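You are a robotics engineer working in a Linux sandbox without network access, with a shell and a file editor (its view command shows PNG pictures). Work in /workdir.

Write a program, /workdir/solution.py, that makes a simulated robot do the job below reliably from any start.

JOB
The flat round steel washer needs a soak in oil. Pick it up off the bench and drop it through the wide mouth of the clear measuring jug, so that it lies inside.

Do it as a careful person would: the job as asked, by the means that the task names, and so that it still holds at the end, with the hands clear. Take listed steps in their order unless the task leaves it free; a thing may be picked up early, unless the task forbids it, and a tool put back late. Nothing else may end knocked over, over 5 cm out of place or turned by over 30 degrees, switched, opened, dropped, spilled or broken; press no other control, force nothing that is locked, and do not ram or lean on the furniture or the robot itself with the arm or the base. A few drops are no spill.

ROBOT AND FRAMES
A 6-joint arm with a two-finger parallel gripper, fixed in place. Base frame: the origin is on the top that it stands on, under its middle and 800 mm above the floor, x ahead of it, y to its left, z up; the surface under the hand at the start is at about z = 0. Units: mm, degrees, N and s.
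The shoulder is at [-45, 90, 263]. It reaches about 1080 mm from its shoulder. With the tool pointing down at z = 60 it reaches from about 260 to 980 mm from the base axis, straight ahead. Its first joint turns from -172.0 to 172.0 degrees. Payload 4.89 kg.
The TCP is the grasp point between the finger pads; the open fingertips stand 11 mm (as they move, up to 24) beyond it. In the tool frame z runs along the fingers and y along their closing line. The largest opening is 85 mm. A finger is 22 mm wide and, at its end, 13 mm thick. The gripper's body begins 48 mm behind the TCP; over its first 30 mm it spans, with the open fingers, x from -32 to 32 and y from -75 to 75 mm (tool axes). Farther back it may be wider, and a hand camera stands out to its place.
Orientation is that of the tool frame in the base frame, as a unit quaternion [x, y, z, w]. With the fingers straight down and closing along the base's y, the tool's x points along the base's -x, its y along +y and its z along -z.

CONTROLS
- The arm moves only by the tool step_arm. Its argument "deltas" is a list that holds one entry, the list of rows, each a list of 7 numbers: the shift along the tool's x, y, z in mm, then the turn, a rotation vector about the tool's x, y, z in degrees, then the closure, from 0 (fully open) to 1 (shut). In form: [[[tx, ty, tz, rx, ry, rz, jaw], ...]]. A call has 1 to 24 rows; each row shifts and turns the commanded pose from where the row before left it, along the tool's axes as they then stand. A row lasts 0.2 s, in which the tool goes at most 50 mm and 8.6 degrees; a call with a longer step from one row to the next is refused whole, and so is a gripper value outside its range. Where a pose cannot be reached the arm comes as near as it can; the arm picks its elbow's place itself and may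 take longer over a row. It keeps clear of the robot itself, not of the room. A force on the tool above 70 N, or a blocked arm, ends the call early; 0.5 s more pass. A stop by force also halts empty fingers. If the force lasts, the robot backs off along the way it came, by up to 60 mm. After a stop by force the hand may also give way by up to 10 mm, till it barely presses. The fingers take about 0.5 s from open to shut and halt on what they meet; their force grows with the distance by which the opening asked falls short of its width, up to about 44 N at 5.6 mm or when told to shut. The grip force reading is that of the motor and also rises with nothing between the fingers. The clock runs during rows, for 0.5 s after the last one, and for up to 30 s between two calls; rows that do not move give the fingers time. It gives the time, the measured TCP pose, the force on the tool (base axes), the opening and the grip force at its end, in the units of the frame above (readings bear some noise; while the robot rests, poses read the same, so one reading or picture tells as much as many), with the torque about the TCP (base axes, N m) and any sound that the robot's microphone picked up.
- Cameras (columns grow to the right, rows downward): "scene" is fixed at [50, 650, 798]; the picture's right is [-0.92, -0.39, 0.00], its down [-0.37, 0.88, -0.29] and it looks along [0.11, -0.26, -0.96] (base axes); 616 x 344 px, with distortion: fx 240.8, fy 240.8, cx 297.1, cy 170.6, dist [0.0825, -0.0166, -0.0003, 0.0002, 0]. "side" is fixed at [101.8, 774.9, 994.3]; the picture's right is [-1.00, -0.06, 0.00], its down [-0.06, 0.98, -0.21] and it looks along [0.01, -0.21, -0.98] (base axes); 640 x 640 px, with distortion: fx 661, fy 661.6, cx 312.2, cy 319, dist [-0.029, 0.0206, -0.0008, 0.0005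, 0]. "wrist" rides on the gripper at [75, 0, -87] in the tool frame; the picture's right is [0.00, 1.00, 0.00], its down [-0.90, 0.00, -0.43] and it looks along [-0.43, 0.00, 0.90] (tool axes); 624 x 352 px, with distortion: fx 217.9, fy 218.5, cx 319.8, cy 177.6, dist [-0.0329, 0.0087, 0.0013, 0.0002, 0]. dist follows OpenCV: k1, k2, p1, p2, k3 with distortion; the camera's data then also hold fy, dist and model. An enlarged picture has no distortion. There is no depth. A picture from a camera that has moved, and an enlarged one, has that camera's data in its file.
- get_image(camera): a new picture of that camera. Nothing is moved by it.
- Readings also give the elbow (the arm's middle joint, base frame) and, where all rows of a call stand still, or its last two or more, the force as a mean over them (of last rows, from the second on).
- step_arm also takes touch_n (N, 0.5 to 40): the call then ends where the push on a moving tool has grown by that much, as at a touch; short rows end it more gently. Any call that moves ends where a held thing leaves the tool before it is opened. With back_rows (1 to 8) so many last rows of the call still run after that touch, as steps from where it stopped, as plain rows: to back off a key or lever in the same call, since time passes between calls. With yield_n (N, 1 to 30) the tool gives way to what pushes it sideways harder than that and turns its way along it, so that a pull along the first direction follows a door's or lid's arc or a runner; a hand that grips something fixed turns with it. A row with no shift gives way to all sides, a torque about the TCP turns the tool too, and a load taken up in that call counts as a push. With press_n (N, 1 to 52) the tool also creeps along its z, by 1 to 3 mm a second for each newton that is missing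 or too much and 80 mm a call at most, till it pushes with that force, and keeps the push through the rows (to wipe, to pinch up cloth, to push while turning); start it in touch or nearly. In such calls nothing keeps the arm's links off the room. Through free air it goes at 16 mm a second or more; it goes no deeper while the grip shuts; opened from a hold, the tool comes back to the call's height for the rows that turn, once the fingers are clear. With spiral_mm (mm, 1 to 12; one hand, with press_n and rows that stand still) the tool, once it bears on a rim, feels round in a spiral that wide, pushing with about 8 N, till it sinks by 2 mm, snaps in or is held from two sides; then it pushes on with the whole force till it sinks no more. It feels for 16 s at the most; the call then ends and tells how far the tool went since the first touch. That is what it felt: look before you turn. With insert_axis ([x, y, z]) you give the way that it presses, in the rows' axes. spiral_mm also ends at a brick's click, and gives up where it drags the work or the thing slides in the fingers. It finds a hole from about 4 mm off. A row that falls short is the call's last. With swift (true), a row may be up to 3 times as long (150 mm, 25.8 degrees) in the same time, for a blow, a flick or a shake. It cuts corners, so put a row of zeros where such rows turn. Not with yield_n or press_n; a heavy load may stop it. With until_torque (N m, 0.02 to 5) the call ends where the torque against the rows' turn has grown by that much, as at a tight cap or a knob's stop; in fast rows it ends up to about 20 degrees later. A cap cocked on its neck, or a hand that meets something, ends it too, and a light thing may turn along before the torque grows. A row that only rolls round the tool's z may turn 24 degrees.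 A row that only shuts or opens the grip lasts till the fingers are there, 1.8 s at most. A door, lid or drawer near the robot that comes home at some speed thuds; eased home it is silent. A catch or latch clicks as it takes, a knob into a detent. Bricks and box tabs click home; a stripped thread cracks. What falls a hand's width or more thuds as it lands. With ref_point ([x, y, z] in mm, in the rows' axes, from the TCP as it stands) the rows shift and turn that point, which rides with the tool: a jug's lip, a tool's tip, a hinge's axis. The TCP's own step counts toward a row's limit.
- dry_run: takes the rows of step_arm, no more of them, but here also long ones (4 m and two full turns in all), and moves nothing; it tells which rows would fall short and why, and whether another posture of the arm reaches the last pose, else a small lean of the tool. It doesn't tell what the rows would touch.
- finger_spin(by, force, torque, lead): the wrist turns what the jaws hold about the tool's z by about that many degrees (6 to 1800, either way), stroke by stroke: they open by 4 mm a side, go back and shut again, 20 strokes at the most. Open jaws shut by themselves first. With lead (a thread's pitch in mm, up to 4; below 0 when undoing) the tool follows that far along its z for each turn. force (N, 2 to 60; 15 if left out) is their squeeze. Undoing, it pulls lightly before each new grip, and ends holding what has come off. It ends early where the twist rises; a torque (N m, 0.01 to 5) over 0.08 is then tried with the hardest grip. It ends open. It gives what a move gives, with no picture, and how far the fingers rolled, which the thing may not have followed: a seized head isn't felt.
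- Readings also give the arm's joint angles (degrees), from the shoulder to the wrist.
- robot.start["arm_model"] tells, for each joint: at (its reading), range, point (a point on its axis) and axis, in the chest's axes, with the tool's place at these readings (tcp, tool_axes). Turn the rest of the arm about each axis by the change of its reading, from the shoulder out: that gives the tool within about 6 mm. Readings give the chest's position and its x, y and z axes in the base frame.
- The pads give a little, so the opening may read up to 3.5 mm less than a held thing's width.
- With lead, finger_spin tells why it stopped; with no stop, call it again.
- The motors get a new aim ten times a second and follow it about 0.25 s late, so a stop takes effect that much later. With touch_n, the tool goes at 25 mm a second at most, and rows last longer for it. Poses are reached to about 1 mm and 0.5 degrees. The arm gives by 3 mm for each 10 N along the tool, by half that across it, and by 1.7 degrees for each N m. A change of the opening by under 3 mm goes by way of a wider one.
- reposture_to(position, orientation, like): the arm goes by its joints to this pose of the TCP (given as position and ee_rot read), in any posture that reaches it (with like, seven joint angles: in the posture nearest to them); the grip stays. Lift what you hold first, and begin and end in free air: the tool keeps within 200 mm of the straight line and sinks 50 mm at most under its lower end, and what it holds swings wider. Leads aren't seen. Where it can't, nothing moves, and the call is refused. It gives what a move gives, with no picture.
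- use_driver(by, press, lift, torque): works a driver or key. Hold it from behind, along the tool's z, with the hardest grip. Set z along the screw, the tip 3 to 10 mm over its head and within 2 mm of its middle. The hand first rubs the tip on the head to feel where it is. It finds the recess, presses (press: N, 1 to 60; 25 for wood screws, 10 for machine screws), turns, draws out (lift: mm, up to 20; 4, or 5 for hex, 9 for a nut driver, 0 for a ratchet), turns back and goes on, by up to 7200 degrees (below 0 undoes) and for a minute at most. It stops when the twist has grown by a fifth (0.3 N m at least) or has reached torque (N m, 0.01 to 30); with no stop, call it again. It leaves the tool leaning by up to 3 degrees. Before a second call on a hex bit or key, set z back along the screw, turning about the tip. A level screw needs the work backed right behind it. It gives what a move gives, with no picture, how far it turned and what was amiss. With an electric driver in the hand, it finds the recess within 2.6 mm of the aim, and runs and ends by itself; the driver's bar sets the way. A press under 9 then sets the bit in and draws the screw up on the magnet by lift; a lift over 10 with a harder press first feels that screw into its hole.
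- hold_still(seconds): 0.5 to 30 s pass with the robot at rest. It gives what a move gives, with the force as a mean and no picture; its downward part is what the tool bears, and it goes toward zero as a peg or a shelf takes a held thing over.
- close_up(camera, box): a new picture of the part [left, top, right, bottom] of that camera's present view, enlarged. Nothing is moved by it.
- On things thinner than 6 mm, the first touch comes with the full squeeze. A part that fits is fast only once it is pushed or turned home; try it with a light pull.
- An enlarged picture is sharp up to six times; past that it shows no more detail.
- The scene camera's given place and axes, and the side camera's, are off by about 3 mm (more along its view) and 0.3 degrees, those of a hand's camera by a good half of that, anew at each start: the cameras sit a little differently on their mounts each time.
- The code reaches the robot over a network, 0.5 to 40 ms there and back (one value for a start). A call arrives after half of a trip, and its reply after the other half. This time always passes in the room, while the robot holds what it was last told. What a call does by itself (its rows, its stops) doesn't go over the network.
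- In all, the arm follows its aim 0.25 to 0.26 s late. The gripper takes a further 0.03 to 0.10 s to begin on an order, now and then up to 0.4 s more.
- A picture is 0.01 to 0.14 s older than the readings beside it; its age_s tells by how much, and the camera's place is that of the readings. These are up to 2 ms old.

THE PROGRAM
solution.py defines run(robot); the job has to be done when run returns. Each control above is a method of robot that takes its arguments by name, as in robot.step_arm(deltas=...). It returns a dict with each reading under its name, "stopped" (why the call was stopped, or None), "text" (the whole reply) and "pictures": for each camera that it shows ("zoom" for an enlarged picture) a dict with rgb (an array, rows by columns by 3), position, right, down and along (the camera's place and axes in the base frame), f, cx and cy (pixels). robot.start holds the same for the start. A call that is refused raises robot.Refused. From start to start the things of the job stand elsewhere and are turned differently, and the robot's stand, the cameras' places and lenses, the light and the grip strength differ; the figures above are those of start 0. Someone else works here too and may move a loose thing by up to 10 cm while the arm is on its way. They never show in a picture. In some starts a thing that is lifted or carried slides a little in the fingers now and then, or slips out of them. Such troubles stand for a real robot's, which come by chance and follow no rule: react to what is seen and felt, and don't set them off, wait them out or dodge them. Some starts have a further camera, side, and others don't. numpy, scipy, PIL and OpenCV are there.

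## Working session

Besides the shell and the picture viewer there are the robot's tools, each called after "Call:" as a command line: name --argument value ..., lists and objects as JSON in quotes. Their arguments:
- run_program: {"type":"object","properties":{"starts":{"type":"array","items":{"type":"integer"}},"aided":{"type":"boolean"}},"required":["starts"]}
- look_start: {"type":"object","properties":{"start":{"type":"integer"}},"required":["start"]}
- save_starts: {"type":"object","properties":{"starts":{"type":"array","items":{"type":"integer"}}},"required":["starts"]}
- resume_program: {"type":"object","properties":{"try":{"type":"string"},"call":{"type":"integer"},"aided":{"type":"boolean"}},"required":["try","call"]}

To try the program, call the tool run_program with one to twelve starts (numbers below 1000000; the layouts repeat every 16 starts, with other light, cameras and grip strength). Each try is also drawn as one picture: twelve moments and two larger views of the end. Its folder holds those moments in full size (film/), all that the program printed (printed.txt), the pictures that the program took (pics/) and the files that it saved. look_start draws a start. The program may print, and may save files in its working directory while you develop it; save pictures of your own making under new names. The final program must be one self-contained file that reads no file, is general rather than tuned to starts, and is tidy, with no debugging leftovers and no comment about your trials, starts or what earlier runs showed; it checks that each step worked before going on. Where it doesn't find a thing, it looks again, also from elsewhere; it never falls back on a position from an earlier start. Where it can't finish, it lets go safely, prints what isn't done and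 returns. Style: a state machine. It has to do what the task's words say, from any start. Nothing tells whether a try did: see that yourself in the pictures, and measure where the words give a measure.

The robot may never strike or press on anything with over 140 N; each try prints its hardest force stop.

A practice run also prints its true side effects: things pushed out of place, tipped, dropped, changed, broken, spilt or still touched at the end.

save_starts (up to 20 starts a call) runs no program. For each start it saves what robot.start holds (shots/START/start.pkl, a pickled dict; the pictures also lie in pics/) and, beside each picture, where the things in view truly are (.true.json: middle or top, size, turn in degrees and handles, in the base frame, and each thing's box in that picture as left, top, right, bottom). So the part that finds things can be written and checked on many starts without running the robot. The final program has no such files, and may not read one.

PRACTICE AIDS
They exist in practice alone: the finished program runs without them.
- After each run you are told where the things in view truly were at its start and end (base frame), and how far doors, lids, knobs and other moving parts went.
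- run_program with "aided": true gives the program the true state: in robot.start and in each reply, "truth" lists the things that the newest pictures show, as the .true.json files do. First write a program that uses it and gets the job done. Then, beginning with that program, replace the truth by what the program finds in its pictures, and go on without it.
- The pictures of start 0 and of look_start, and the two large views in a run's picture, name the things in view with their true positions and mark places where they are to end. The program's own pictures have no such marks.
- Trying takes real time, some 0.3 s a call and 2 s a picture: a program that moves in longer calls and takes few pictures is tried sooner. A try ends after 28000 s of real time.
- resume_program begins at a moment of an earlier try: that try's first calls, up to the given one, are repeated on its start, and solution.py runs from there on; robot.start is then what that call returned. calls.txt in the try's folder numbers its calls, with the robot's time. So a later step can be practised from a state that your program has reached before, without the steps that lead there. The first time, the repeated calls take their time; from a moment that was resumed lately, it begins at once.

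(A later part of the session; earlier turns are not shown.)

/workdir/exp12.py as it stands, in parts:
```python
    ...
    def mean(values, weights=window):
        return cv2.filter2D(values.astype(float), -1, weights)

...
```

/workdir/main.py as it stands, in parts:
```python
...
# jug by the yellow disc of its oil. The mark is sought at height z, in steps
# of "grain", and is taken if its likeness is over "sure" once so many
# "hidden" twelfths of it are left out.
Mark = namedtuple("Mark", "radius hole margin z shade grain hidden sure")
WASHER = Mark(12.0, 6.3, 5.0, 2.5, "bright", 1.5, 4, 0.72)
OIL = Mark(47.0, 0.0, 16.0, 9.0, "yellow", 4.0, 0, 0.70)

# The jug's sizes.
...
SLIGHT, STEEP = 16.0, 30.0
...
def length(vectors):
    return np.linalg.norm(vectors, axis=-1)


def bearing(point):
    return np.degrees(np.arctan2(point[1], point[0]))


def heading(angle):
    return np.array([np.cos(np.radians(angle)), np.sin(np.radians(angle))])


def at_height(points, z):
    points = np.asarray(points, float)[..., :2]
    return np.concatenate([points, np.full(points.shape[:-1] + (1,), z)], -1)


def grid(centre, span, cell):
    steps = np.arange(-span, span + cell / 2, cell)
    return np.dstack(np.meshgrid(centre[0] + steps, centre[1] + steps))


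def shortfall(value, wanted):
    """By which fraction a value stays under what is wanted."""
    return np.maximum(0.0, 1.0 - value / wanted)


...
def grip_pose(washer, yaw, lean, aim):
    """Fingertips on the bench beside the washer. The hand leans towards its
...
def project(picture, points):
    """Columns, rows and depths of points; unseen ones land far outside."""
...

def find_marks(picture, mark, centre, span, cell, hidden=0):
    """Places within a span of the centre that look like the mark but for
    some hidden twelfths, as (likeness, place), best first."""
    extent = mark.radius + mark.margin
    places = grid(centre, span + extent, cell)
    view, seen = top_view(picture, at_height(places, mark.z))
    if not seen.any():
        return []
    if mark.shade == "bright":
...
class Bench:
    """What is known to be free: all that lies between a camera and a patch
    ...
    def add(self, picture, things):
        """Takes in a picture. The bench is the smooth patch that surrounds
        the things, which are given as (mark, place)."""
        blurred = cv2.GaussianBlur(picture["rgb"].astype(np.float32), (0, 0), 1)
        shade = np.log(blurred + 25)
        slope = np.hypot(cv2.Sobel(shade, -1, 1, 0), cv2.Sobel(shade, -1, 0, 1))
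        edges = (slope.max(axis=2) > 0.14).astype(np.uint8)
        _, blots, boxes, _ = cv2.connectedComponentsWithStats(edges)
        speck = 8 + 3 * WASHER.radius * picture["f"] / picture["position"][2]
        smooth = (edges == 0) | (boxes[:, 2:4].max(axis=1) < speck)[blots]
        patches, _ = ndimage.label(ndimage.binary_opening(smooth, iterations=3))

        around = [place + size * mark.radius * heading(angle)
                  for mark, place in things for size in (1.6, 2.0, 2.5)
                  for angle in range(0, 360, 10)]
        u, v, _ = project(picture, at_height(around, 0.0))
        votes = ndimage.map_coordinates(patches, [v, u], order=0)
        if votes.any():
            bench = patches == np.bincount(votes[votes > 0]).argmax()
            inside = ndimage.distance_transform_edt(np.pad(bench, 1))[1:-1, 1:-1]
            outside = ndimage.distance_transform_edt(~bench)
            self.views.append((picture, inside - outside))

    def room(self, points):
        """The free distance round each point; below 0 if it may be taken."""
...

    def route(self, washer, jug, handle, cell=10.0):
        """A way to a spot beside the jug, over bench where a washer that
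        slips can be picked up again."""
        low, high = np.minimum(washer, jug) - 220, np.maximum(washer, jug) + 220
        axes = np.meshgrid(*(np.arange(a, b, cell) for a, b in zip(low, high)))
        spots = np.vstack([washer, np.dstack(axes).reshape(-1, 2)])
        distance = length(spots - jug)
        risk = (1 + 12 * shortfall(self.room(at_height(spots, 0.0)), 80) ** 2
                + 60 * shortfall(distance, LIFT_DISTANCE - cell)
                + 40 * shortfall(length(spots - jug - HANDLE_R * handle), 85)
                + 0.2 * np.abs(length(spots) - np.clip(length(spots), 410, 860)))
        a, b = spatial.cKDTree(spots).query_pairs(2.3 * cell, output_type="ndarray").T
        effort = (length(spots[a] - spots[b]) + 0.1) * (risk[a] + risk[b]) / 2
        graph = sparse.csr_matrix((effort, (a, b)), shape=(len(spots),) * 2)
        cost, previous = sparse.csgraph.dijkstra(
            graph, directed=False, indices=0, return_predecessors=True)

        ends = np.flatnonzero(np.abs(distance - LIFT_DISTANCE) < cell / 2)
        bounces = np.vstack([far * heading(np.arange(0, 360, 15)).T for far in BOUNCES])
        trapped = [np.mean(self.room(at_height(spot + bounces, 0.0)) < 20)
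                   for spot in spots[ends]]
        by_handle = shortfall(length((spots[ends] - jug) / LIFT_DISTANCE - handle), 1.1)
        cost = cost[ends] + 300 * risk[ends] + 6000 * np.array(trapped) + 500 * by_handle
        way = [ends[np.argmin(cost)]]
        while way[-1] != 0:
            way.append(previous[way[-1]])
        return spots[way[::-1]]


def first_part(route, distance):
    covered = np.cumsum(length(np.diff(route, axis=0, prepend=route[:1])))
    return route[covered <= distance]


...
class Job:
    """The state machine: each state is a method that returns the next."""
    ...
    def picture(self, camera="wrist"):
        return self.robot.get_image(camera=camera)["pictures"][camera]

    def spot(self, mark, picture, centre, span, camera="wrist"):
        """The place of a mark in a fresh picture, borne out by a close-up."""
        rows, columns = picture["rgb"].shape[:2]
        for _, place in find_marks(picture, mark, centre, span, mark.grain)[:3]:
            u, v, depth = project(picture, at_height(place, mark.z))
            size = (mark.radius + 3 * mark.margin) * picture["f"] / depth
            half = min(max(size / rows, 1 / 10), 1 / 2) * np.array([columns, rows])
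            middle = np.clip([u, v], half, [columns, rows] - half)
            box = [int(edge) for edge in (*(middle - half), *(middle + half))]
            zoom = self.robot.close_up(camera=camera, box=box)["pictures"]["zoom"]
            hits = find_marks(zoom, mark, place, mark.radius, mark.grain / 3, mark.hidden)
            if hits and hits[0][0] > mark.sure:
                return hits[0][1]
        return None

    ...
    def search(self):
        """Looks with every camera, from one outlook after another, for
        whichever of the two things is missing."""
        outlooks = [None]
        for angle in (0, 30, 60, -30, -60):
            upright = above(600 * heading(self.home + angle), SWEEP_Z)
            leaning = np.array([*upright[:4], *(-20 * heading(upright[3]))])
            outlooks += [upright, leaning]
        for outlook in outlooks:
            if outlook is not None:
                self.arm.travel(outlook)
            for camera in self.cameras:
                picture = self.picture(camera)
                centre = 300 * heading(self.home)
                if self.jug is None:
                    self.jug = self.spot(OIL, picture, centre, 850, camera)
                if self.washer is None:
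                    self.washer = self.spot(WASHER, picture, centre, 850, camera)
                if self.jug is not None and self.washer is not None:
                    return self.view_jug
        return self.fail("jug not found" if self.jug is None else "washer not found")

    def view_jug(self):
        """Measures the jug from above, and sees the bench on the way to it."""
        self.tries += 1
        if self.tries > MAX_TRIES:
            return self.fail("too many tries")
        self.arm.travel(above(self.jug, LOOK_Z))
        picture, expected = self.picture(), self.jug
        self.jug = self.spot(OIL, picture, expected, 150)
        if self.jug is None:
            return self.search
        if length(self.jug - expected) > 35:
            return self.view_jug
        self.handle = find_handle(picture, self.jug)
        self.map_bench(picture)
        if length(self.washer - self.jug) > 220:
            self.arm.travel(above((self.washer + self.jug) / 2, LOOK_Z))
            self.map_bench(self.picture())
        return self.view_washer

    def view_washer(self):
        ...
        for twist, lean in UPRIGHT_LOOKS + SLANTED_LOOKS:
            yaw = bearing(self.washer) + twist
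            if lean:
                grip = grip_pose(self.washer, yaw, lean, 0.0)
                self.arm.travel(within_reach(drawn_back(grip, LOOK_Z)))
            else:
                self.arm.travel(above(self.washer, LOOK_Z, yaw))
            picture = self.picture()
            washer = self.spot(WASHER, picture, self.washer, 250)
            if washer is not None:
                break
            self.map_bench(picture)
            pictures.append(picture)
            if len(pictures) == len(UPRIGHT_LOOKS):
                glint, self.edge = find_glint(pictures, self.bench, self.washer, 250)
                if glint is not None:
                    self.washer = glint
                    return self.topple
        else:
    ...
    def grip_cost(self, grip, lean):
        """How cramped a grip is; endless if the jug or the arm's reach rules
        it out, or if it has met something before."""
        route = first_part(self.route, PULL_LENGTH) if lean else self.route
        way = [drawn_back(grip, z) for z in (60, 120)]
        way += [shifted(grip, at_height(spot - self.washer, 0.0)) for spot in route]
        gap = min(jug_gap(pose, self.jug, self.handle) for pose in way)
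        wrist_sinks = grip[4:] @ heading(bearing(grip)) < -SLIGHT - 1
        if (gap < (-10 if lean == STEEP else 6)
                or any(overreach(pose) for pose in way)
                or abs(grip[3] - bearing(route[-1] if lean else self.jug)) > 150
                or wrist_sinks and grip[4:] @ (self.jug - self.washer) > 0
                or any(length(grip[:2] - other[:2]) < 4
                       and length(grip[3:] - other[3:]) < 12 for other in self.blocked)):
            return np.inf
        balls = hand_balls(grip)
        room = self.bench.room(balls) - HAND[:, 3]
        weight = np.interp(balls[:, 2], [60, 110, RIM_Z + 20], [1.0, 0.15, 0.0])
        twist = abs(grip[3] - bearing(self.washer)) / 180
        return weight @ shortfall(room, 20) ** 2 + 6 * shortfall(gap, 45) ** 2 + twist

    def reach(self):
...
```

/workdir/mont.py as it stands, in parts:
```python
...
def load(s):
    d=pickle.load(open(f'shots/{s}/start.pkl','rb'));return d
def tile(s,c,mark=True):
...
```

```bash
cd /workdir && for d in runs/068_*; do echo $d; cat $d/events.txt; echo $(grep -o -E "^[a-z_]+->" $d/log.txt | tr -d '>\n' | sed 's/view_washer/V/g; s/view_jug/J/g;s/plan-reach/R/g;s/grasp-carry-recover/slip/g'); done
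```

```text
runs/068_start10
washer seen along -57 behind tips 13
   fetched: tries 6 slides 1 module moved 12 turned -6
washer seen along 44 behind tips 12
   fetched: tries 19 slides 2 module moved 152 turned -23
search-J-V-R-grasp-recover-V-R-slip-V-R-grasp-carry-J-V-R-V-R-V-R-V-R-slide_in-grasp-pull-V-R-grasp-carry-J-V-R-V-search-J-V-R-V-R-V-search-J-V-R-slide_in-grasp-pull-V-R-V-R-V-R-V-R-slide_in-V-R-V-R-V-R-V-R-grasp-pull-V-R-grasp-recover-V-R-grasp-pull-V-R-grasp-pull-V-R-grasp-carry-finish-
runs/068_start12
washer seen along -15 behind tips 12
      (no truth for electronic module )
   FAILED washer not found tries 1 slides 0 module moved 0
search-J-V-R-grasp-carry-J-V-search-finish-
runs/068_start17
washer seen along -17 behind tips 12
      (no truth for electronic module )
   FAILED washer not found tries 1 slides 0 module moved 0
search-J-V-R-grasp-carry-J-V-search-finish-
runs/068_start4
washer seen along -58 behind tips 12
   FAILED too many tries tries 26 slides 2 module moved 13
search-J-V-R-grasp-recover-V-R-grasp-carry-J-V-R-V-R-V-R-V-R-slide_in-V-R-V-R-V-R-V-R-slide_in-V-R-V-R-V-R-V-R-V-R-V-R-V-R-V-R-V-R-V-R-V-R-V-R-V-R-V-R-grasp-recover-V-R-V-R-V-plan-finish-
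runs/068_start5
washer seen along -26 behind tips 12
   fetched: tries 12 slides 2 module moved 44 turned 0
washer seen along -17 behind tips 12
      (no truth for electronic module )
   FAILED washer not found tries 1 slides 0 module moved 0
search-J-V-R-slip-V-R-slip-V-R-grasp-carry-J-V-R-V-R-V-R-V-R-slide_in-V-R-V-R-V-R-V-R-slide_in-grasp-pull-V-R-slip-V-R-slip-V-R-grasp-carry-J-V-search-finish-
runs/068_start7
washer seen along -46 behind tips 12
   fetched: tries 6 slides 1 module moved 30 turned -2
washer seen along 46 behind tips 12
   fetched: tries 6 slides 1 module moved 37 turned -8
search-J-V-R-grasp-carry-J-V-R-V-R-V-R-V-R-slide_in-grasp-pull-V-R-grasp-carry-J-V-R-V-R-V-R-V-R-slide_in-grasp-pull-V-R-grasp-carry-finish-
runs/068_start9
washer seen along -44 behind tips 13
      (no truth for electronic module )
   FAILED washer not found tries 1 slides 0 module moved 0
search-J-V-R-slip-V-R-slip-V-R-grasp-carry-J-V-search-finish-
```

```bash
cd /workdir; n=$(grep -n "^carry->view_jug" runs/068_start10/log.txt | tail -1 | cut -d: -f1); tail -n +$n runs/068_start10/log.txt | grep -v -E "yellow|bright|^plan|^view_|search" | cut -c1-100 | sed 's/stopped in.*//; s/ jug.*//; s/end \[/e[/'
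```

```text
carry->view_jug t337 pose[56.6, 493.6, 259.0, 83.4, -0.2, 0.0] w85.1 f0.1 washer[56.4, 494.5]
   grip [42.1, 502.5, 24.0, 95.1, 0.0, -0.0] e[192.4, 759.0] n 25
   stop [41.7, 502.0, 103.4] [0.5, 0.8, 1.1] 
reach->view_washer t367 pose[41.7, 502.0, 103.4, 94.9, 0.1, -0.1] w36.0 f0.2 washer[42.4, 499.0]
   grip [41.8, 508.1, 24.0, 95.1, 0.0, -0.0] e[112.6, 758.6] n 21
   stop [41.6, 507.9, 103.1] [-0.4, 0.4, 1.8] 
reach->view_washer t436 pose[41.6, 507.9, 103.1, 95.2, -0.0, 0.2] w36.2 f0.1 washer[42.6, 498.6]
   grip [43.3, 506.0, 26.1, 85.1, -1.4, -15.9] e[112.6, 758.6] n 21
   stop [41.2, 483.8, 105.5] [0.3, -0.4, 1.4] 
reach->view_washer t461 pose[41.2, 483.8, 105.5, 85.2, -1.3, -16.1] w36.6 f0.0 washer[42.6, 498.6] j
   grip [43.3, 499.3, 26.3, 45.1, -21.2, -21.3] e[112.6, 758.6] n 20
   stop [20.9, 473.2, 88.5] [-1.1, 0.4, 0.4] 
reach->slide_in t531 pose[20.9, 473.2, 88.5, 45.3, -21.5, -21.1] w35.4 f0.1 washer[42.6, 498.6]
   stop [43.0, 500.2, 25.6] [-0.5, 0.4, 0.8] 
slide_in->grasp t540 pose[43.0, 500.2, 25.6, 44.9, -21.4, -21.4] w35.9 f0.0 washer[42.6, 498.6]
   stop [42.7, 500.1, 26.1] [0.4, 1.0, 0.2] 
grasp->pull t546 pose[42.0, 499.8, 26.3, 44.9, -21.4, -21.4] w23.4 f6.0 washer[42.6, 498.6]
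pull->view_washer t552 pose[92.9, 548.0, 30.2, 44.9, -21.3, -21.4] w35.8 f0.1 washer[93.4, 546.8] ju
   grip [94.1, 548.1, 24.0, 70.3, -0.0, -0.0] e[112.9, 764.8] n 17
   stop [93.6, 548.0, 68.7] [-0.4, -0.6, 1.3] 
reach->view_washer t567 pose[93.6, 548.0, 68.7, 70.3, -0.4, -0.2] w36.5 f0.7 washer[92.9, 544.8]
   grip [92.5, 542.3, 24.0, 80.3, -0.0, -0.0] e[112.9, 764.8] n 17
   stop [94.0, 545.2, 69.2] [-0.4, -1.1, -0.3] 
reach->view_washer t581 pose[94.0, 545.2, 69.2, 80.3, 0.1, -0.5] w36.2 f0.2 washer[92.9, 544.8]
   grip [94.2, 552.2, 26.1, 80.3, -2.7, -15.8] e[112.9, 764.8] n 17
   stop [91.3, 539.3, 71.8] [0.1, 1.1, 1.9] 
reach->view_washer t594 pose[91.3, 539.3, 71.8, 80.1, -2.8, -15.8] w36.2 f0.3 washer[92.9, 544.8] ju
   grip [92.9, 545.8, 26.3, 90.3, 0.2, -30.0] e[112.9, 764.8] n 17
   stop [93.8, 506.8, 91.4] [0.5, -0.1, -0.3] 
reach->slide_in t608 pose[93.8, 506.8, 91.4, 90.3, 0.3, -30.0] w36.0 f0.1 washer[92.9, 544.8]
   stop [93.9, 499.4, 54.0] [0.4, 1.0, -0.9] 
slide_in->view_washer t612 pose[93.9, 499.4, 54.0, 90.3, 0.2, -30.1] w36.0 f0.1 washer[92.9, 544.8] 
   grip [95.2, 548.0, 24.0, 50.3, -0.0, -0.0] e[112.9, 765.3] n 18
   stop [95.7, 549.4, 67.2] [-0.8, -0.5, 0.4] 
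reach->view_washer t628 pose[95.7, 549.4, 67.2, 50.3, -0.1, -0.0] w36.5 f0.7 washer[92.9, 545.3]
   grip [91.7, 542.6, 24.0, 60.3, -0.0, -0.0] e[112.9, 764.8] n 18
   stop [91.1, 542.2, 67.2] [-0.2, -1.0, 1.0] 
reach->view_washer t642 pose[91.1, 542.2, 67.2, 60.2, -0.2, 0.4] w36.2 f0.4 washer[92.9, 544.8]
   grip [96.6, 551.3, 26.1, 60.3, -7.9, -13.9] e[112.9, 764.8] n 18
   stop [92.4, 544.2, 52.4] [0.9, 0.3, 0.9] 
reach->view_washer t659 pose[92.4, 544.2, 52.4, 60.5, -8.0, -13.9] w36.3 f0.1 washer[91.9, 545.8] ju
   grip [93.4, 545.7, 26.3, 60.3, -14.9, -26.1] e[112.9, 764.8] n 17
   stop [93.3, 545.6, 25.4] [-0.2, -0.6, 0.8] 
reach->grasp t679 pose[93.3, 545.6, 25.4, 60.3, -15.0, -26.3] w36.0 f0.0 washer[91.9, 545.3]
   stop [94.4, 545.5, 26.2] [-0.3, 0.8, 0.0] 
grasp->pull t684 pose[94.4, 545.4, 26.4, 60.3, -15.0, -26.3] w24.2 f4.1 washer[91.9, 545.3]
   stop [90.2, 575.1, 30.5] [0.5, -0.4, -0.1] 
pull->view_washer t689 pose[90.2, 574.9, 30.3, 60.3, -15.0, -26.3] w36.1 f0.0 washer[91.9, 545.3] ju
   grip [94.9, 552.3, 26.3, 90.3, 0.2, -30.0] e[94.9, 765.3] n 16
   stop [94.1, 552.3, 25.4] [0.7, -0.3, -1.4] 
reach->grasp t710 pose[94.1, 552.3, 25.4, 90.3, 0.1, -29.8] w36.2 f0.1 washer[94.9, 554.8]
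   stop [94.9, 552.1, 26.2] [0.8, 0.2, 1.0] 
grasp->recover t718 pose[94.3, 552.2, 26.6, 90.3, -0.2, -30.0] w21.1 f0.6 washer[94.9, 554.8]
recover->view_washer t718 pose[94.6, 552.1, 25.6, 90.3, -0.2, -30.0] w36.0 f0.1 washer[94.9, 554.8] 
   grip [94.4, 554.8, 26.3, 90.4, 0.2, -30.0] e[94.4, 765.8] n 15
   stop [94.2, 554.4, 25.4] [-0.1, -0.4, 0.3] 
reach->grasp t740 pose[94.2, 554.4, 25.4, 90.5, 0.5, -30.0] w36.4 f0.0 washer[93.9, 555.3]
   stop [94.3, 554.2, 26.2] [-0.3, 0.4, -0.2] 
grasp->pull t746 pose[94.3, 553.9, 27.1, 90.4, 0.4, -30.1] w21.5 f8.0 washer[93.9, 555.3]
   stop [94.1, 554.2, 29.0] [0.1, 0.1, 0.1] 
pull->view_washer t753 pose[54.0, 613.2, 32.0, 90.4, 0.3, -30.2] w36.1 f0.1 washer[93.9, 555.3]
   grip [95.7, 559.3, 26.3, 100.3, 5.3, -29.5] e[115.9, 758.3] n 18
   stop [96.5, 557.8, 25.4] [-0.7, -0.3, -0.2] 
reach->grasp t773 pose[96.5, 557.8, 25.4, 100.1, 5.4, -29.8] w35.8 f0.1 washer[96.4, 557.8]
   stop [96.5, 557.9, 26.1] [0.1, -0.7, -0.6] 
grasp->pull t780 pose[97.3, 557.9, 26.3, 100.1, 5.5, -29.7] w23.0 f6.2 washer[96.4, 557.8]
pull->view_washer t785 pose[37.0, 568.2, 32.3, 100.1, 5.3, -29.7] w36.1 f0.0 washer[36.0, 568.1]
   grip [33.4, 570.9, 24.0, 126.4, 0.0, -0.0] e[115.5, 758.1] n 14
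   stop [35.1, 572.8, 23.0] [-0.1, 0.8, 0.7] 
reach->grasp t805 pose[35.1, 572.8, 23.0, 126.6, -0.1, -0.1] w36.3 f0.8 washer[36.5, 568.6]
   stop [35.2, 572.7, 23.7] [-0.6, -0.6, 0.1] 
grasp->carry t811 pose[35.2, 572.7, 23.9, 126.3, 0.1, -0.1] w23.5 f5.6 washer[36.5, 568.6]
carry->finish t815 pose[34.7, 573.6, 184.9, 126.3, 0.1, -0.1] w23.5 f5.4 washer[36.5, 568.6]
finish->None t828 pose[36.6, 573.6, 300.8, 126.3, 0.1, 0.1] w85.3 f0.2 washer[36.5, 568.6]
```

```bash
cd /workdir && n=$(grep -n "^carry->view_jug" runs/068_start17/log.txt | tail -1 | cut -d: -f1); tail -n +$n runs/068_start17/log.txt | grep -v yellow | head -24 | cut -c1-110; ls runs/068_start17/pics | grep -E "wrist.png" | tr '\n' ' '
```

```text
carry->view_jug t65 pose[102.0, 494.9, 258.9, 78.6, -0.6, -0.0] w84.8 f0.1 washer[101.3, 493.8] jug[125.2, 798
view_jug->view_washer t70 pose[115.6, 644.9, 258.9, 80.3, -0.1, -0.2] w84.8 f0.0 washer[101.3, 493.8] jug[124.
    bright 250 [(0.57, [95.3, 495.3])]
    bright 12.0 [(0.64, [96.3, 494.8])]
    bright 250 []
    bright 250 [(0.53, [95.3, 496.8])]
    bright 12.0 [(0.6, [97.8, 497.8])]
    bright 250 [(0.52, [156.8, 477.3])]
    bright 12.0 []
    bright 250 []
    bright 250 []
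    bright 250 [(0.48, [-20.2, 583.8])]
    bright 12.0 [(0.57, [-21.7, 583.3])]
view_washer->search t98 pose[191.9, 596.7, 258.1, 228.8, 19.3, 22.8] w84.8 f0.1 washerNone jug[124.8, 799.6] 
    bright 850 [(0.5, [332.3, -86.4]), (0.49, [-21.7, 584.1]), (0.48, [435.8, -194.4])]
    bright 12.0 []
    bright 12.0 [(0.57, [-21.7, 583.6])]
    bright 12.0 [(0.57, [437.3, -201.4])]
    bright 850 [(0.48, [98.3, 494.1])]
    bright 12.0 [(0.6, [99.8, 493.1])]
    bright 850 [(0.5, [375.8, 1080.6])]
    bright 12.0 [(0.51, [381.8, 1078.6]), (0.46, [364.3, 1080.6])]
    bright 850 [(0.48, [71.3, 794.1]), (0.46, [518.3, 666.6]), (0.46, [509.3, 410.1])]
    bright 12.0 [(0.5, [62.8, 796.6])]
000_wrist.png 001_wrist.png 007_wrist.png 010_wrist.png 018_wrist.png 031_wrist.png 052_wrist.png 055_wrist.png 059_wrist.png 062_wrist.png 065_wrist.png 068_wrist.png 072_wrist.png 076_wrist.png 079_wrist.png 082_wrist.png 084_wrist.png 086_wrist.png 098_wrist.png 109_wrist.png 119_wrist.png 131_wrist.png 143_wrist.png 155_wrist.png 168_wrist.png 180_wrist.png 189_wrist.png 201_wrist.png 211_wrist.png 
```

```bash
cd /workdir && ls runs/068_start10/*.pkl | wc -l; cat > t24.py <<'E'
import pickle,sys,numpy as np,cv2
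import main as M
views,route,grip,washer,jug=pickle.load(open(sys.argv[1],'rb'))
print(len(views),washer,route[:8].round().tolist())
ims=[]
for p,px in views[:int(sys.argv[2])]:
    im=p['rgb'].copy(); im[px>0]=(im[px>0]*.6+np.array([0,100,0])).astype(np.uint8); ims.append(cv2.resize(im,(312,176)))
while len(ims)%4: ims.append(ims[0]*0)
cv2.imwrite('v/b.png',np.vstack([np.hstack(ims[i:i+4]) for i in range(0,len(ims),4)])[...,::-1])
E
python3 t24.py runs/068_start10/plan7.pkl 16
python3 - <<'E'
from PIL import Image
import json,numpy as np,sys
sys.path.insert(0,'/workdir'); import main as M
d='/workdir/runs/068_start17/pics/'
W=Image.new('RGB',(1280,320))
for k,n in enumerate(['068','076','079','082']):
    j=json.load(open(d+n+'_wrist.json')); p=dict(j); 
    u,v,_=M.project(p,np.array([[97,495,2.5]])); u,v=int(u[0]),int(v[0])
    W.paste(Image.open(d+n+'_wrist.png').convert('RGB').crop((u-40,v-40,u+40,v+40)).resize((320,320),Image.BICUBIC),(320*k,0))
W.save('/workdir/v/c.png')
E
```

```text
18
32 [ 42.62126298 498.60306677] [[43.0, 499.0], [63.0, 509.0], [73.0, 519.0], [83.0, 529.0], [93.0, 549.0], [93.0, 559.0], [93.0, 579.0], [93.0, 589.0]]
```

View /workdir/v/b.png

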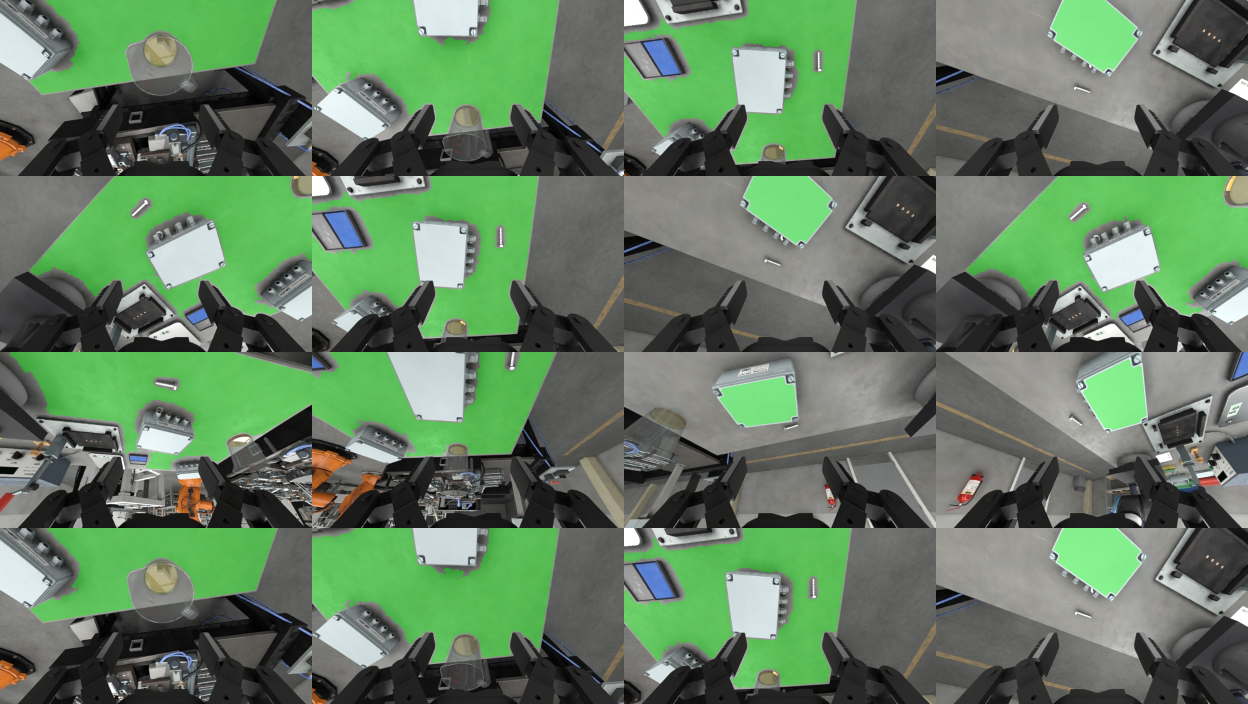

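View /workdir/v/c.png

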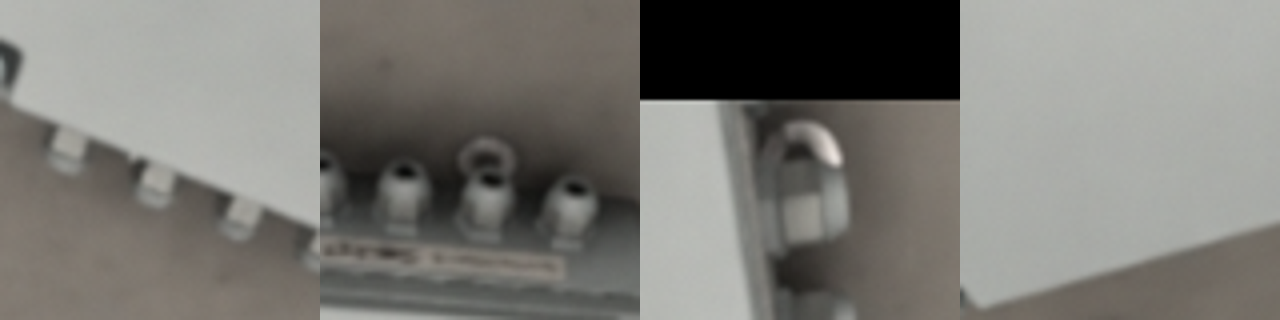

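```bash
cd /workdir; cat > t25.py <<'E'
import json,glob,numpy as np,time
from PIL import Image
import main as M
T={'12':[490,279],'17':[97,495],'9':[147,519],'5':[432,307]}
for s,w in T.items():
    w=np.array(w,float); fs=sorted(glob.glob(f'runs/068_start{s}/pics/*_wrist.json'))
    P=[]
    for f in fs:
        p=json.load(open(f)); p['f_']=f; P.append(p)
    # last view_washer: looks that end in the four slanted ones
    idx=[i for i,p in enumerate(P) if 250<p['position'][2]<320 and abs(p['along'][2])<0.7]
    last=idx[-1]
    for p in P[last-6:last+1]:
        p['rgb']=np.array(Image.open(p['f_'][:-5]+'.png').convert('RGB'))
        out=[]
        for hid in (0,4):
            t=time.time(); h=M.find_marks(p,M.WASHER,w+[3,2],250,1.5,hid)
            r=[(k,round(a,2)) for k,(a,b) in enumerate(h) if M.length(b-w)<5]
            fa=[round(a,2) for a,b in h if M.length(b-w)>=5][:3]
            out.append(f'h{hid} true{r} false{fa}'.replace('np.float64',''))
        print(s,p['f_'][-14:-11],*out,'%.1fs'%(time.time()-t))
E
python3 t25.py
```

```text
12 073 h0 true[] false[] h4 true[] false[(0.69), (0.65), (0.59)] 1.7s
12 077 h0 true[(0, (0.55))] false[(0.46)] h4 true[(2, (0.63))] false[(0.71), (0.64), (0.59)] 1.3s
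12 082 h0 true[] false[] h4 true[(0, (0.83))] false[(0.7), (0.66), (0.64)] 1.3s
12 084 h0 true[] false[] h4 true[(1, (0.55))] false[(0.66), (0.51), (0.51)] 1.3s
12 087 h0 true[] false[] h4 true[] false[(0.61), (0.6), (0.58)] 1.4s
12 089 h0 true[] false[(0.47)] h4 true[] false[(0.62), (0.6), (0.6)] 1.9s
12 091 h0 true[] false[(0.49)] h4 true[] false[(0.63), (0.61), (0.6)] 1.5s
17 068 h0 true[] false[] h4 true[] false[(0.71), (0.63), (0.56)] 1.4s
17 072 h0 true[(0, (0.53))] false[] h4 true[(0, (0.72))] false[(0.71), (0.55), (0.51)] 1.6s
17 076 h0 true[] false[(0.51)] h4 true[(0, (0.86))] false[(0.73), (0.71), (0.68)] 1.3s
17 079 h0 true[] false[] h4 true[(0, (0.64))] false[(0.55), (0.54), (0.47)] 1.4s
17 082 h0 true[] false[] h4 true[] false[(0.67), (0.63), (0.58)] 1.5s
17 084 h0 true[] false[(0.49)] h4 true[] false[(0.73), (0.66), (0.64)] 1.4s
17 086 h0 true[] false[(0.49)] h4 true[] false[(0.72), (0.66), (0.64)] 1.4s
9 125 h0 true[] false[(0.51)] h4 true[] false[(0.68), (0.67), (0.58)] 1.4s
9 130 h0 true[(0, (0.58))] false[(0.48)] h4 true[(1, (0.61))] false[(0.64), (0.59), (0.59)] 1.2s
9 134 h0 true[] false[(0.49), (0.49), (0.46)] h4 true[(0, (0.79))] false[(0.68), (0.67), (0.66)] 1.6s
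9 140 h0 true[] false[(0.46)] h4 true[(0, (0.75))] false[(0.61), (0.57), (0.53)] 1.5s
9 143 h0 true[] false[] h4 true[] false[(0.64), (0.62), (0.61)] 1.6s
9 145 h0 true[] false[(0.48)] h4 true[] false[(0.69), (0.68), (0.58)] 1.5s
9 147 h0 true[] false[(0.48)] h4 true[] false[(0.68), (0.67), (0.57)] 1.5s
5 364 h0 true[] false[] h4 true[] false[(0.69), (0.56), (0.54)] 1.2s
5 367 h0 true[] false[(0.54)] h4 true[] false[(0.72), (0.65), (0.55)] 1.5s
5 370 h0 true[] false[(0.46)] h4 true[(0, (0.86))] false[(0.71), (0.68), (0.67)] 1.6s
5 373 h0 true[] false[] h4 true[(0, (0.57))] false[(0.54), (0.53), (0.53)] 1.3s
5 376 h0 true[] false[] h4 true[] false[(0.65), (0.6), (0.59)] 1.2s
5 378 h0 true[] false[(0.49), (0.45)] h4 true[] false[(0.64), (0.62), (0.6)] 1.2s
5 380 h0 true[] false[(0.54)] h4 true[] false[(0.66), (0.65), (0.61)] 1.2s
```

```bash
cd /workdir && for s in 4 5; do grep -B7 "^slide_in" runs/068_start$s/log.txt | grep -E "grip|stop|slide_in->" | cut -c1-80| sed 's/stopped in.*//'; echo; done; python3 - <<'E'
s=open('/workdir/main.py').read()
old=s[s.index('        """Takes in a picture. The bench is'):s.index("        blurred = cv2.GaussianBlur(picture")]
new='''        """Takes in a picture. The bench is the smooth patch that surrounds
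        the things, given as (mark, place), and covers what was bare before."""
'''
s=s.replace(old,new)
old=s[s.index("        u, v, _ = project(picture, at_height(around, 0.0))"):s.index("        votes = ndimage.map_coordinates(patches")]
new='''        nearby = at_height(grid(picture["position"], 400, 20), 0.0).reshape(-1, 3)
        bare = np.vstack([at_height(around, 0.0), nearby[self.room(nearby) > 10]])
        u, v, _ = project(picture, bare)
'''
s=s.replace(old,new)
s=s.replace('''# of "grain", and is taken if its likeness is over "sure" once so many
# "hidden" twelfths of it are left out.
Mark = namedtuple("Mark", "radius hole margin z shade grain hidden sure")
WASHER = Mark(12.0, 6.3, 5.0, 2.5, "bright", 1.5, 4, 0.72)
OIL = Mark(47.0, 0.0, 16.0, 9.0, "yellow", 4.0, 0, 0.70)
''','''# of "grain", and is taken if its likeness is over "sure". So many twelfths
# of it may be "hidden", in the whole picture and in the close-up.
Mark = namedtuple("Mark", "radius hole margin z shade grain hidden sure")
WASHER = Mark(12.0, 6.3, 5.0, 2.5, "bright", 1.5, (0, 4), 0.72)
TUCKED_WASHER = WASHER._replace(hidden=(4, 4), sure=0.78)
OIL = Mark(47.0, 0.0, 16.0, 9.0, "yellow", 4.0, (0, 0), 0.70)
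''')
s=s.replace("def find_marks(picture, mark, centre, span, cell, hidden=0):","def find_marks(picture, mark, centre, span, cell, hidden):")
s=s.replace('''        for _, place in find_marks(picture, mark, centre, span, mark.grain)[:3]:
''','''        rough, fine = mark.hidden
        for _, place in find_marks(picture, mark, centre, span, mark.grain, rough)[:3]:
''').replace("mark.grain / 3, mark.hidden)","mark.grain / 3, fine)")
s=s.replace('''            washer = self.spot(WASHER, picture, self.washer, 250)
            if washer is not None:
                break''','''            mark = TUCKED_WASHER if lean else WASHER
            washer = self.spot(mark, picture, self.washer, 250)
            if washer is not None:
                break''')
open('/workdir/main.py','w').write(s)
E
cat > t26.py <<'E'
import pickle,sys,glob,numpy as np,cv2,time
import main as M
ims=[]
for f in sys.argv[1:]:
    views,route,grip,washer,jug=pickle.load(open(f,'rb'))
    b=M.Bench(); ch=0
    for p,px in views:
        b.add(p,[(M.OIL,jug),(M.WASHER,washer)]); q=b.views[-1][1]
        if ((q>0)!=(px>0)).mean()>0.01:
            ch+=1; im=p['rgb'].copy(); im[q>0]=(im[q>0]*.6+np.array([0,100,0])).astype(np.uint8); ims.append(cv2.resize(im,(312,176)))
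    print(f,len(views),'changed',ch, b.route(washer,jug,M.heading(135.))[:6].round().tolist())
ims=ims[:8]
while len(ims)%4: ims.append(ims[0]*0)
cv2.imwrite('v/b.png',np.vstack([np.hstack(ims[i:i+4]) for i in range(0,len(ims),4)])[...,::-1])
E
python3 t26.py runs/068_start10/plan7.pkl runs/068_start4/plan5.pkl runs/068_start5/plan5.pkl runs/067_start5/plan5.pkl
```

```text
   grip [483.3, 345.2, 26.3, 15.6, -28.9, -8.1] end [572.3, 504.9] n 14
   stop [442.4, 333.4, 99.0] [-0.7, -0.3, 0.4] 
   stop [428.0, 329.0, 71.0] [-0.3, 0.0, 0.8] 
slide_in->view_washer t206 pose[428.0, 329.0, 71.0, 15.3, -28.8, -7.7] w37.0 f0.
   grip [483.3, 345.3, 26.3, -4.4, -29.9, 2.3] end [572.3, 505.4] n 14
   stop [458.7, 348.2, 68.5] [-0.7, -0.5, 0.4] 
   stop [435.6, 349.0, 55.0] [-0.2, 0.6, -0.5] 
slide_in->view_washer t321 pose[435.6, 349.0, 55.0, -4.4, -29.8, 2.3] w36.5 f0.0

   grip [458.7, 328.8, 26.3, -104.4, 7.5, 29.1] end [598.5, 497.8] n 16
   stop [465.9, 355.9, 72.2] [0.6, 1.3, 0.0] 
   stop [470.7, 373.4, 51.6] [-0.1, 0.5, 0.1] 
slide_in->view_washer t242 pose[470.7, 373.4, 51.6, -104.3, 7.8, 28.9] w36.2 f0.
   grip [458.4, 329.3, 26.3, -84.4, -2.9, 29.9] end [598.5, 498.3] n 14
   stop [458.2, 349.9, 62.1] [-0.7, 0.3, 0.6] 
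   stop [458.6, 329.8, 25.5] [-0.1, 0.2, 1.0] 
slide_in->grasp t362 pose[458.6, 329.8, 25.5, -84.0, -3.1, 30.2] w36.6 f0.0 wash

runs/068_start10/plan7.pkl 32 changed 10 [[43.0, 499.0], [23.0, 499.0], [3.0, 509.0], [-17.0, 519.0], [-27.0, 529.0], [-37.0, 549.0]]
runs/068_start4/plan5.pkl 14 changed 1 [[482.0, 345.0], [482.0, 365.0], [482.0, 375.0], [482.0, 385.0], [482.0, 395.0], [492.0, 415.0]]
runs/068_start5/plan5.pkl 14 changed 1 [[458.0, 328.0], [458.0, 348.0], [458.0, 358.0], [458.0, 368.0], [458.0, 388.0], [458.0, 398.0]]
runs/067_start5/plan5.pkl 14 changed 1 [[445.0, 319.0], [435.0, 339.0], [435.0, 359.0], [435.0, 379.0], [435.0, 389.0], [435.0, 399.0]]
```

View /workdir/v/b.png

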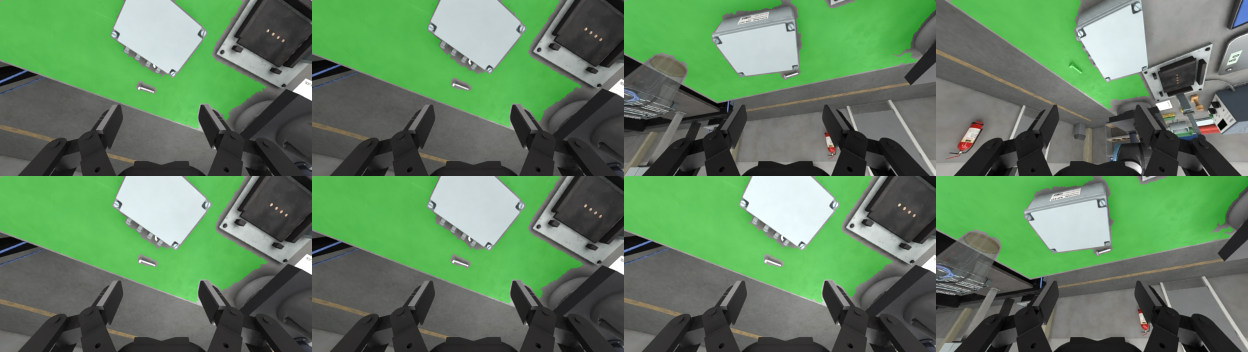

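```bash
cd /workdir && python3 - <<'E'
s=open('/workdir/main.py').read()
s=s.replace('''    def route(self, washer, jug, handle, cell=10.0):''','''    def open_side(self, place):
        """The mean way from a place to the bare bench round it."""
        ways = np.tile(heading(np.arange(0, 360, 10)).T, (3, 1))
        spots = place + np.repeat([40, 70, 100], 36)[:, None] * ways
        return (self.room(at_height(spots, 0.0)) > 0) @ ways / len(ways)

    def route(self, washer, jug, handle, cell=10.0):''')
s=s.replace('''        return weight @ shortfall(room, 20) ** 2 + 6 * shortfall(gap, 45) ** 2 + twist
''','''        cost = weight @ shortfall(room, 20) ** 2 + 6 * shortfall(gap, 45) ** 2 + twist
        if lean == STEEP:
            cost -= 5 * grip[4:] @ self.bench.open_side(self.washer)
        return cost
''')
open('/workdir/main.py','w').write(s)
d=open('/workdir/devlog.py').read().replace("cell, hidden=0)","cell, hidden)"); open('/workdir/devlog.py','w').write(d)
E
cat > t27.py <<'E'
import pickle,sys,glob,numpy as np
import main as M
class R: start={'pictures':{},'position':[1,0,0]}
for f in sorted(glob.glob('runs/06[178]_start*/plan*.pkl')):
    if '061' in f and 'start155/plan6' not in f: continue
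    views,route,grip,washer,jug=pickle.load(open(f,'rb'))
    if M.length(grip[4:])<29 or len(views)>24: continue
    j=M.Job(R()); j.washer=washer; j.jug=jug; j.handle=M.heading(89.)
    for p,px in views: j.bench.add(p,[(M.OIL,jug),(M.WASHER,washer)])
    j.route=j.bench.route(washer,jug,j.handle)
    ys=M.bearing(washer)+np.arange(-150,151,10); c=[j.grip_cost(M.grip_pose(washer,y,30.,1.5),30.) for y in ys]
    o=j.bench.open_side(washer)
    print(f[5:],washer.round(),'was %.0f now %.0f open %.0f (%.2f) pull %.0f'%(grip[3],ys[np.argmin(c)],M.bearing(-o),M.length(o),M.bearing(washer-M.first_part(j.route,80)[-1])))
E
python3 t27.py
```

```text
061_start155/plan6.pkl [169. 535.] was -8 now 2 open 20 (0.30) pull -27
067_start17/plan5.pkl [ 87. 474.] was -0 now -0 open -0 (0.30) pull 0
067_start4/plan5.pkl [447. 374.] was -60 now -60 open -55 (0.26) pull -108
067_start5/plan5.pkl [445. 319.] was 16 now -64 open -57 (0.28) pull -82
067_start7/plan5.pkl [108. 496.] was 8 now 18 open 20 (0.29) pull -27
068_start4/plan5.pkl [482. 345.] was 16 now -84 open -86 (0.27) pull -98
068_start5/plan5.pkl [458. 328.] was -104 now -74 open -69 (0.29) pull -90
068_start7/plan5.pkl [117. 476.] was 26 now 16 open 20 (0.30) pull -27
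```

```bash
cd /workdir && cp main.py main_v12.py; cat main.py under.py devlog.py > solution.py
```

```text
(no output)
```

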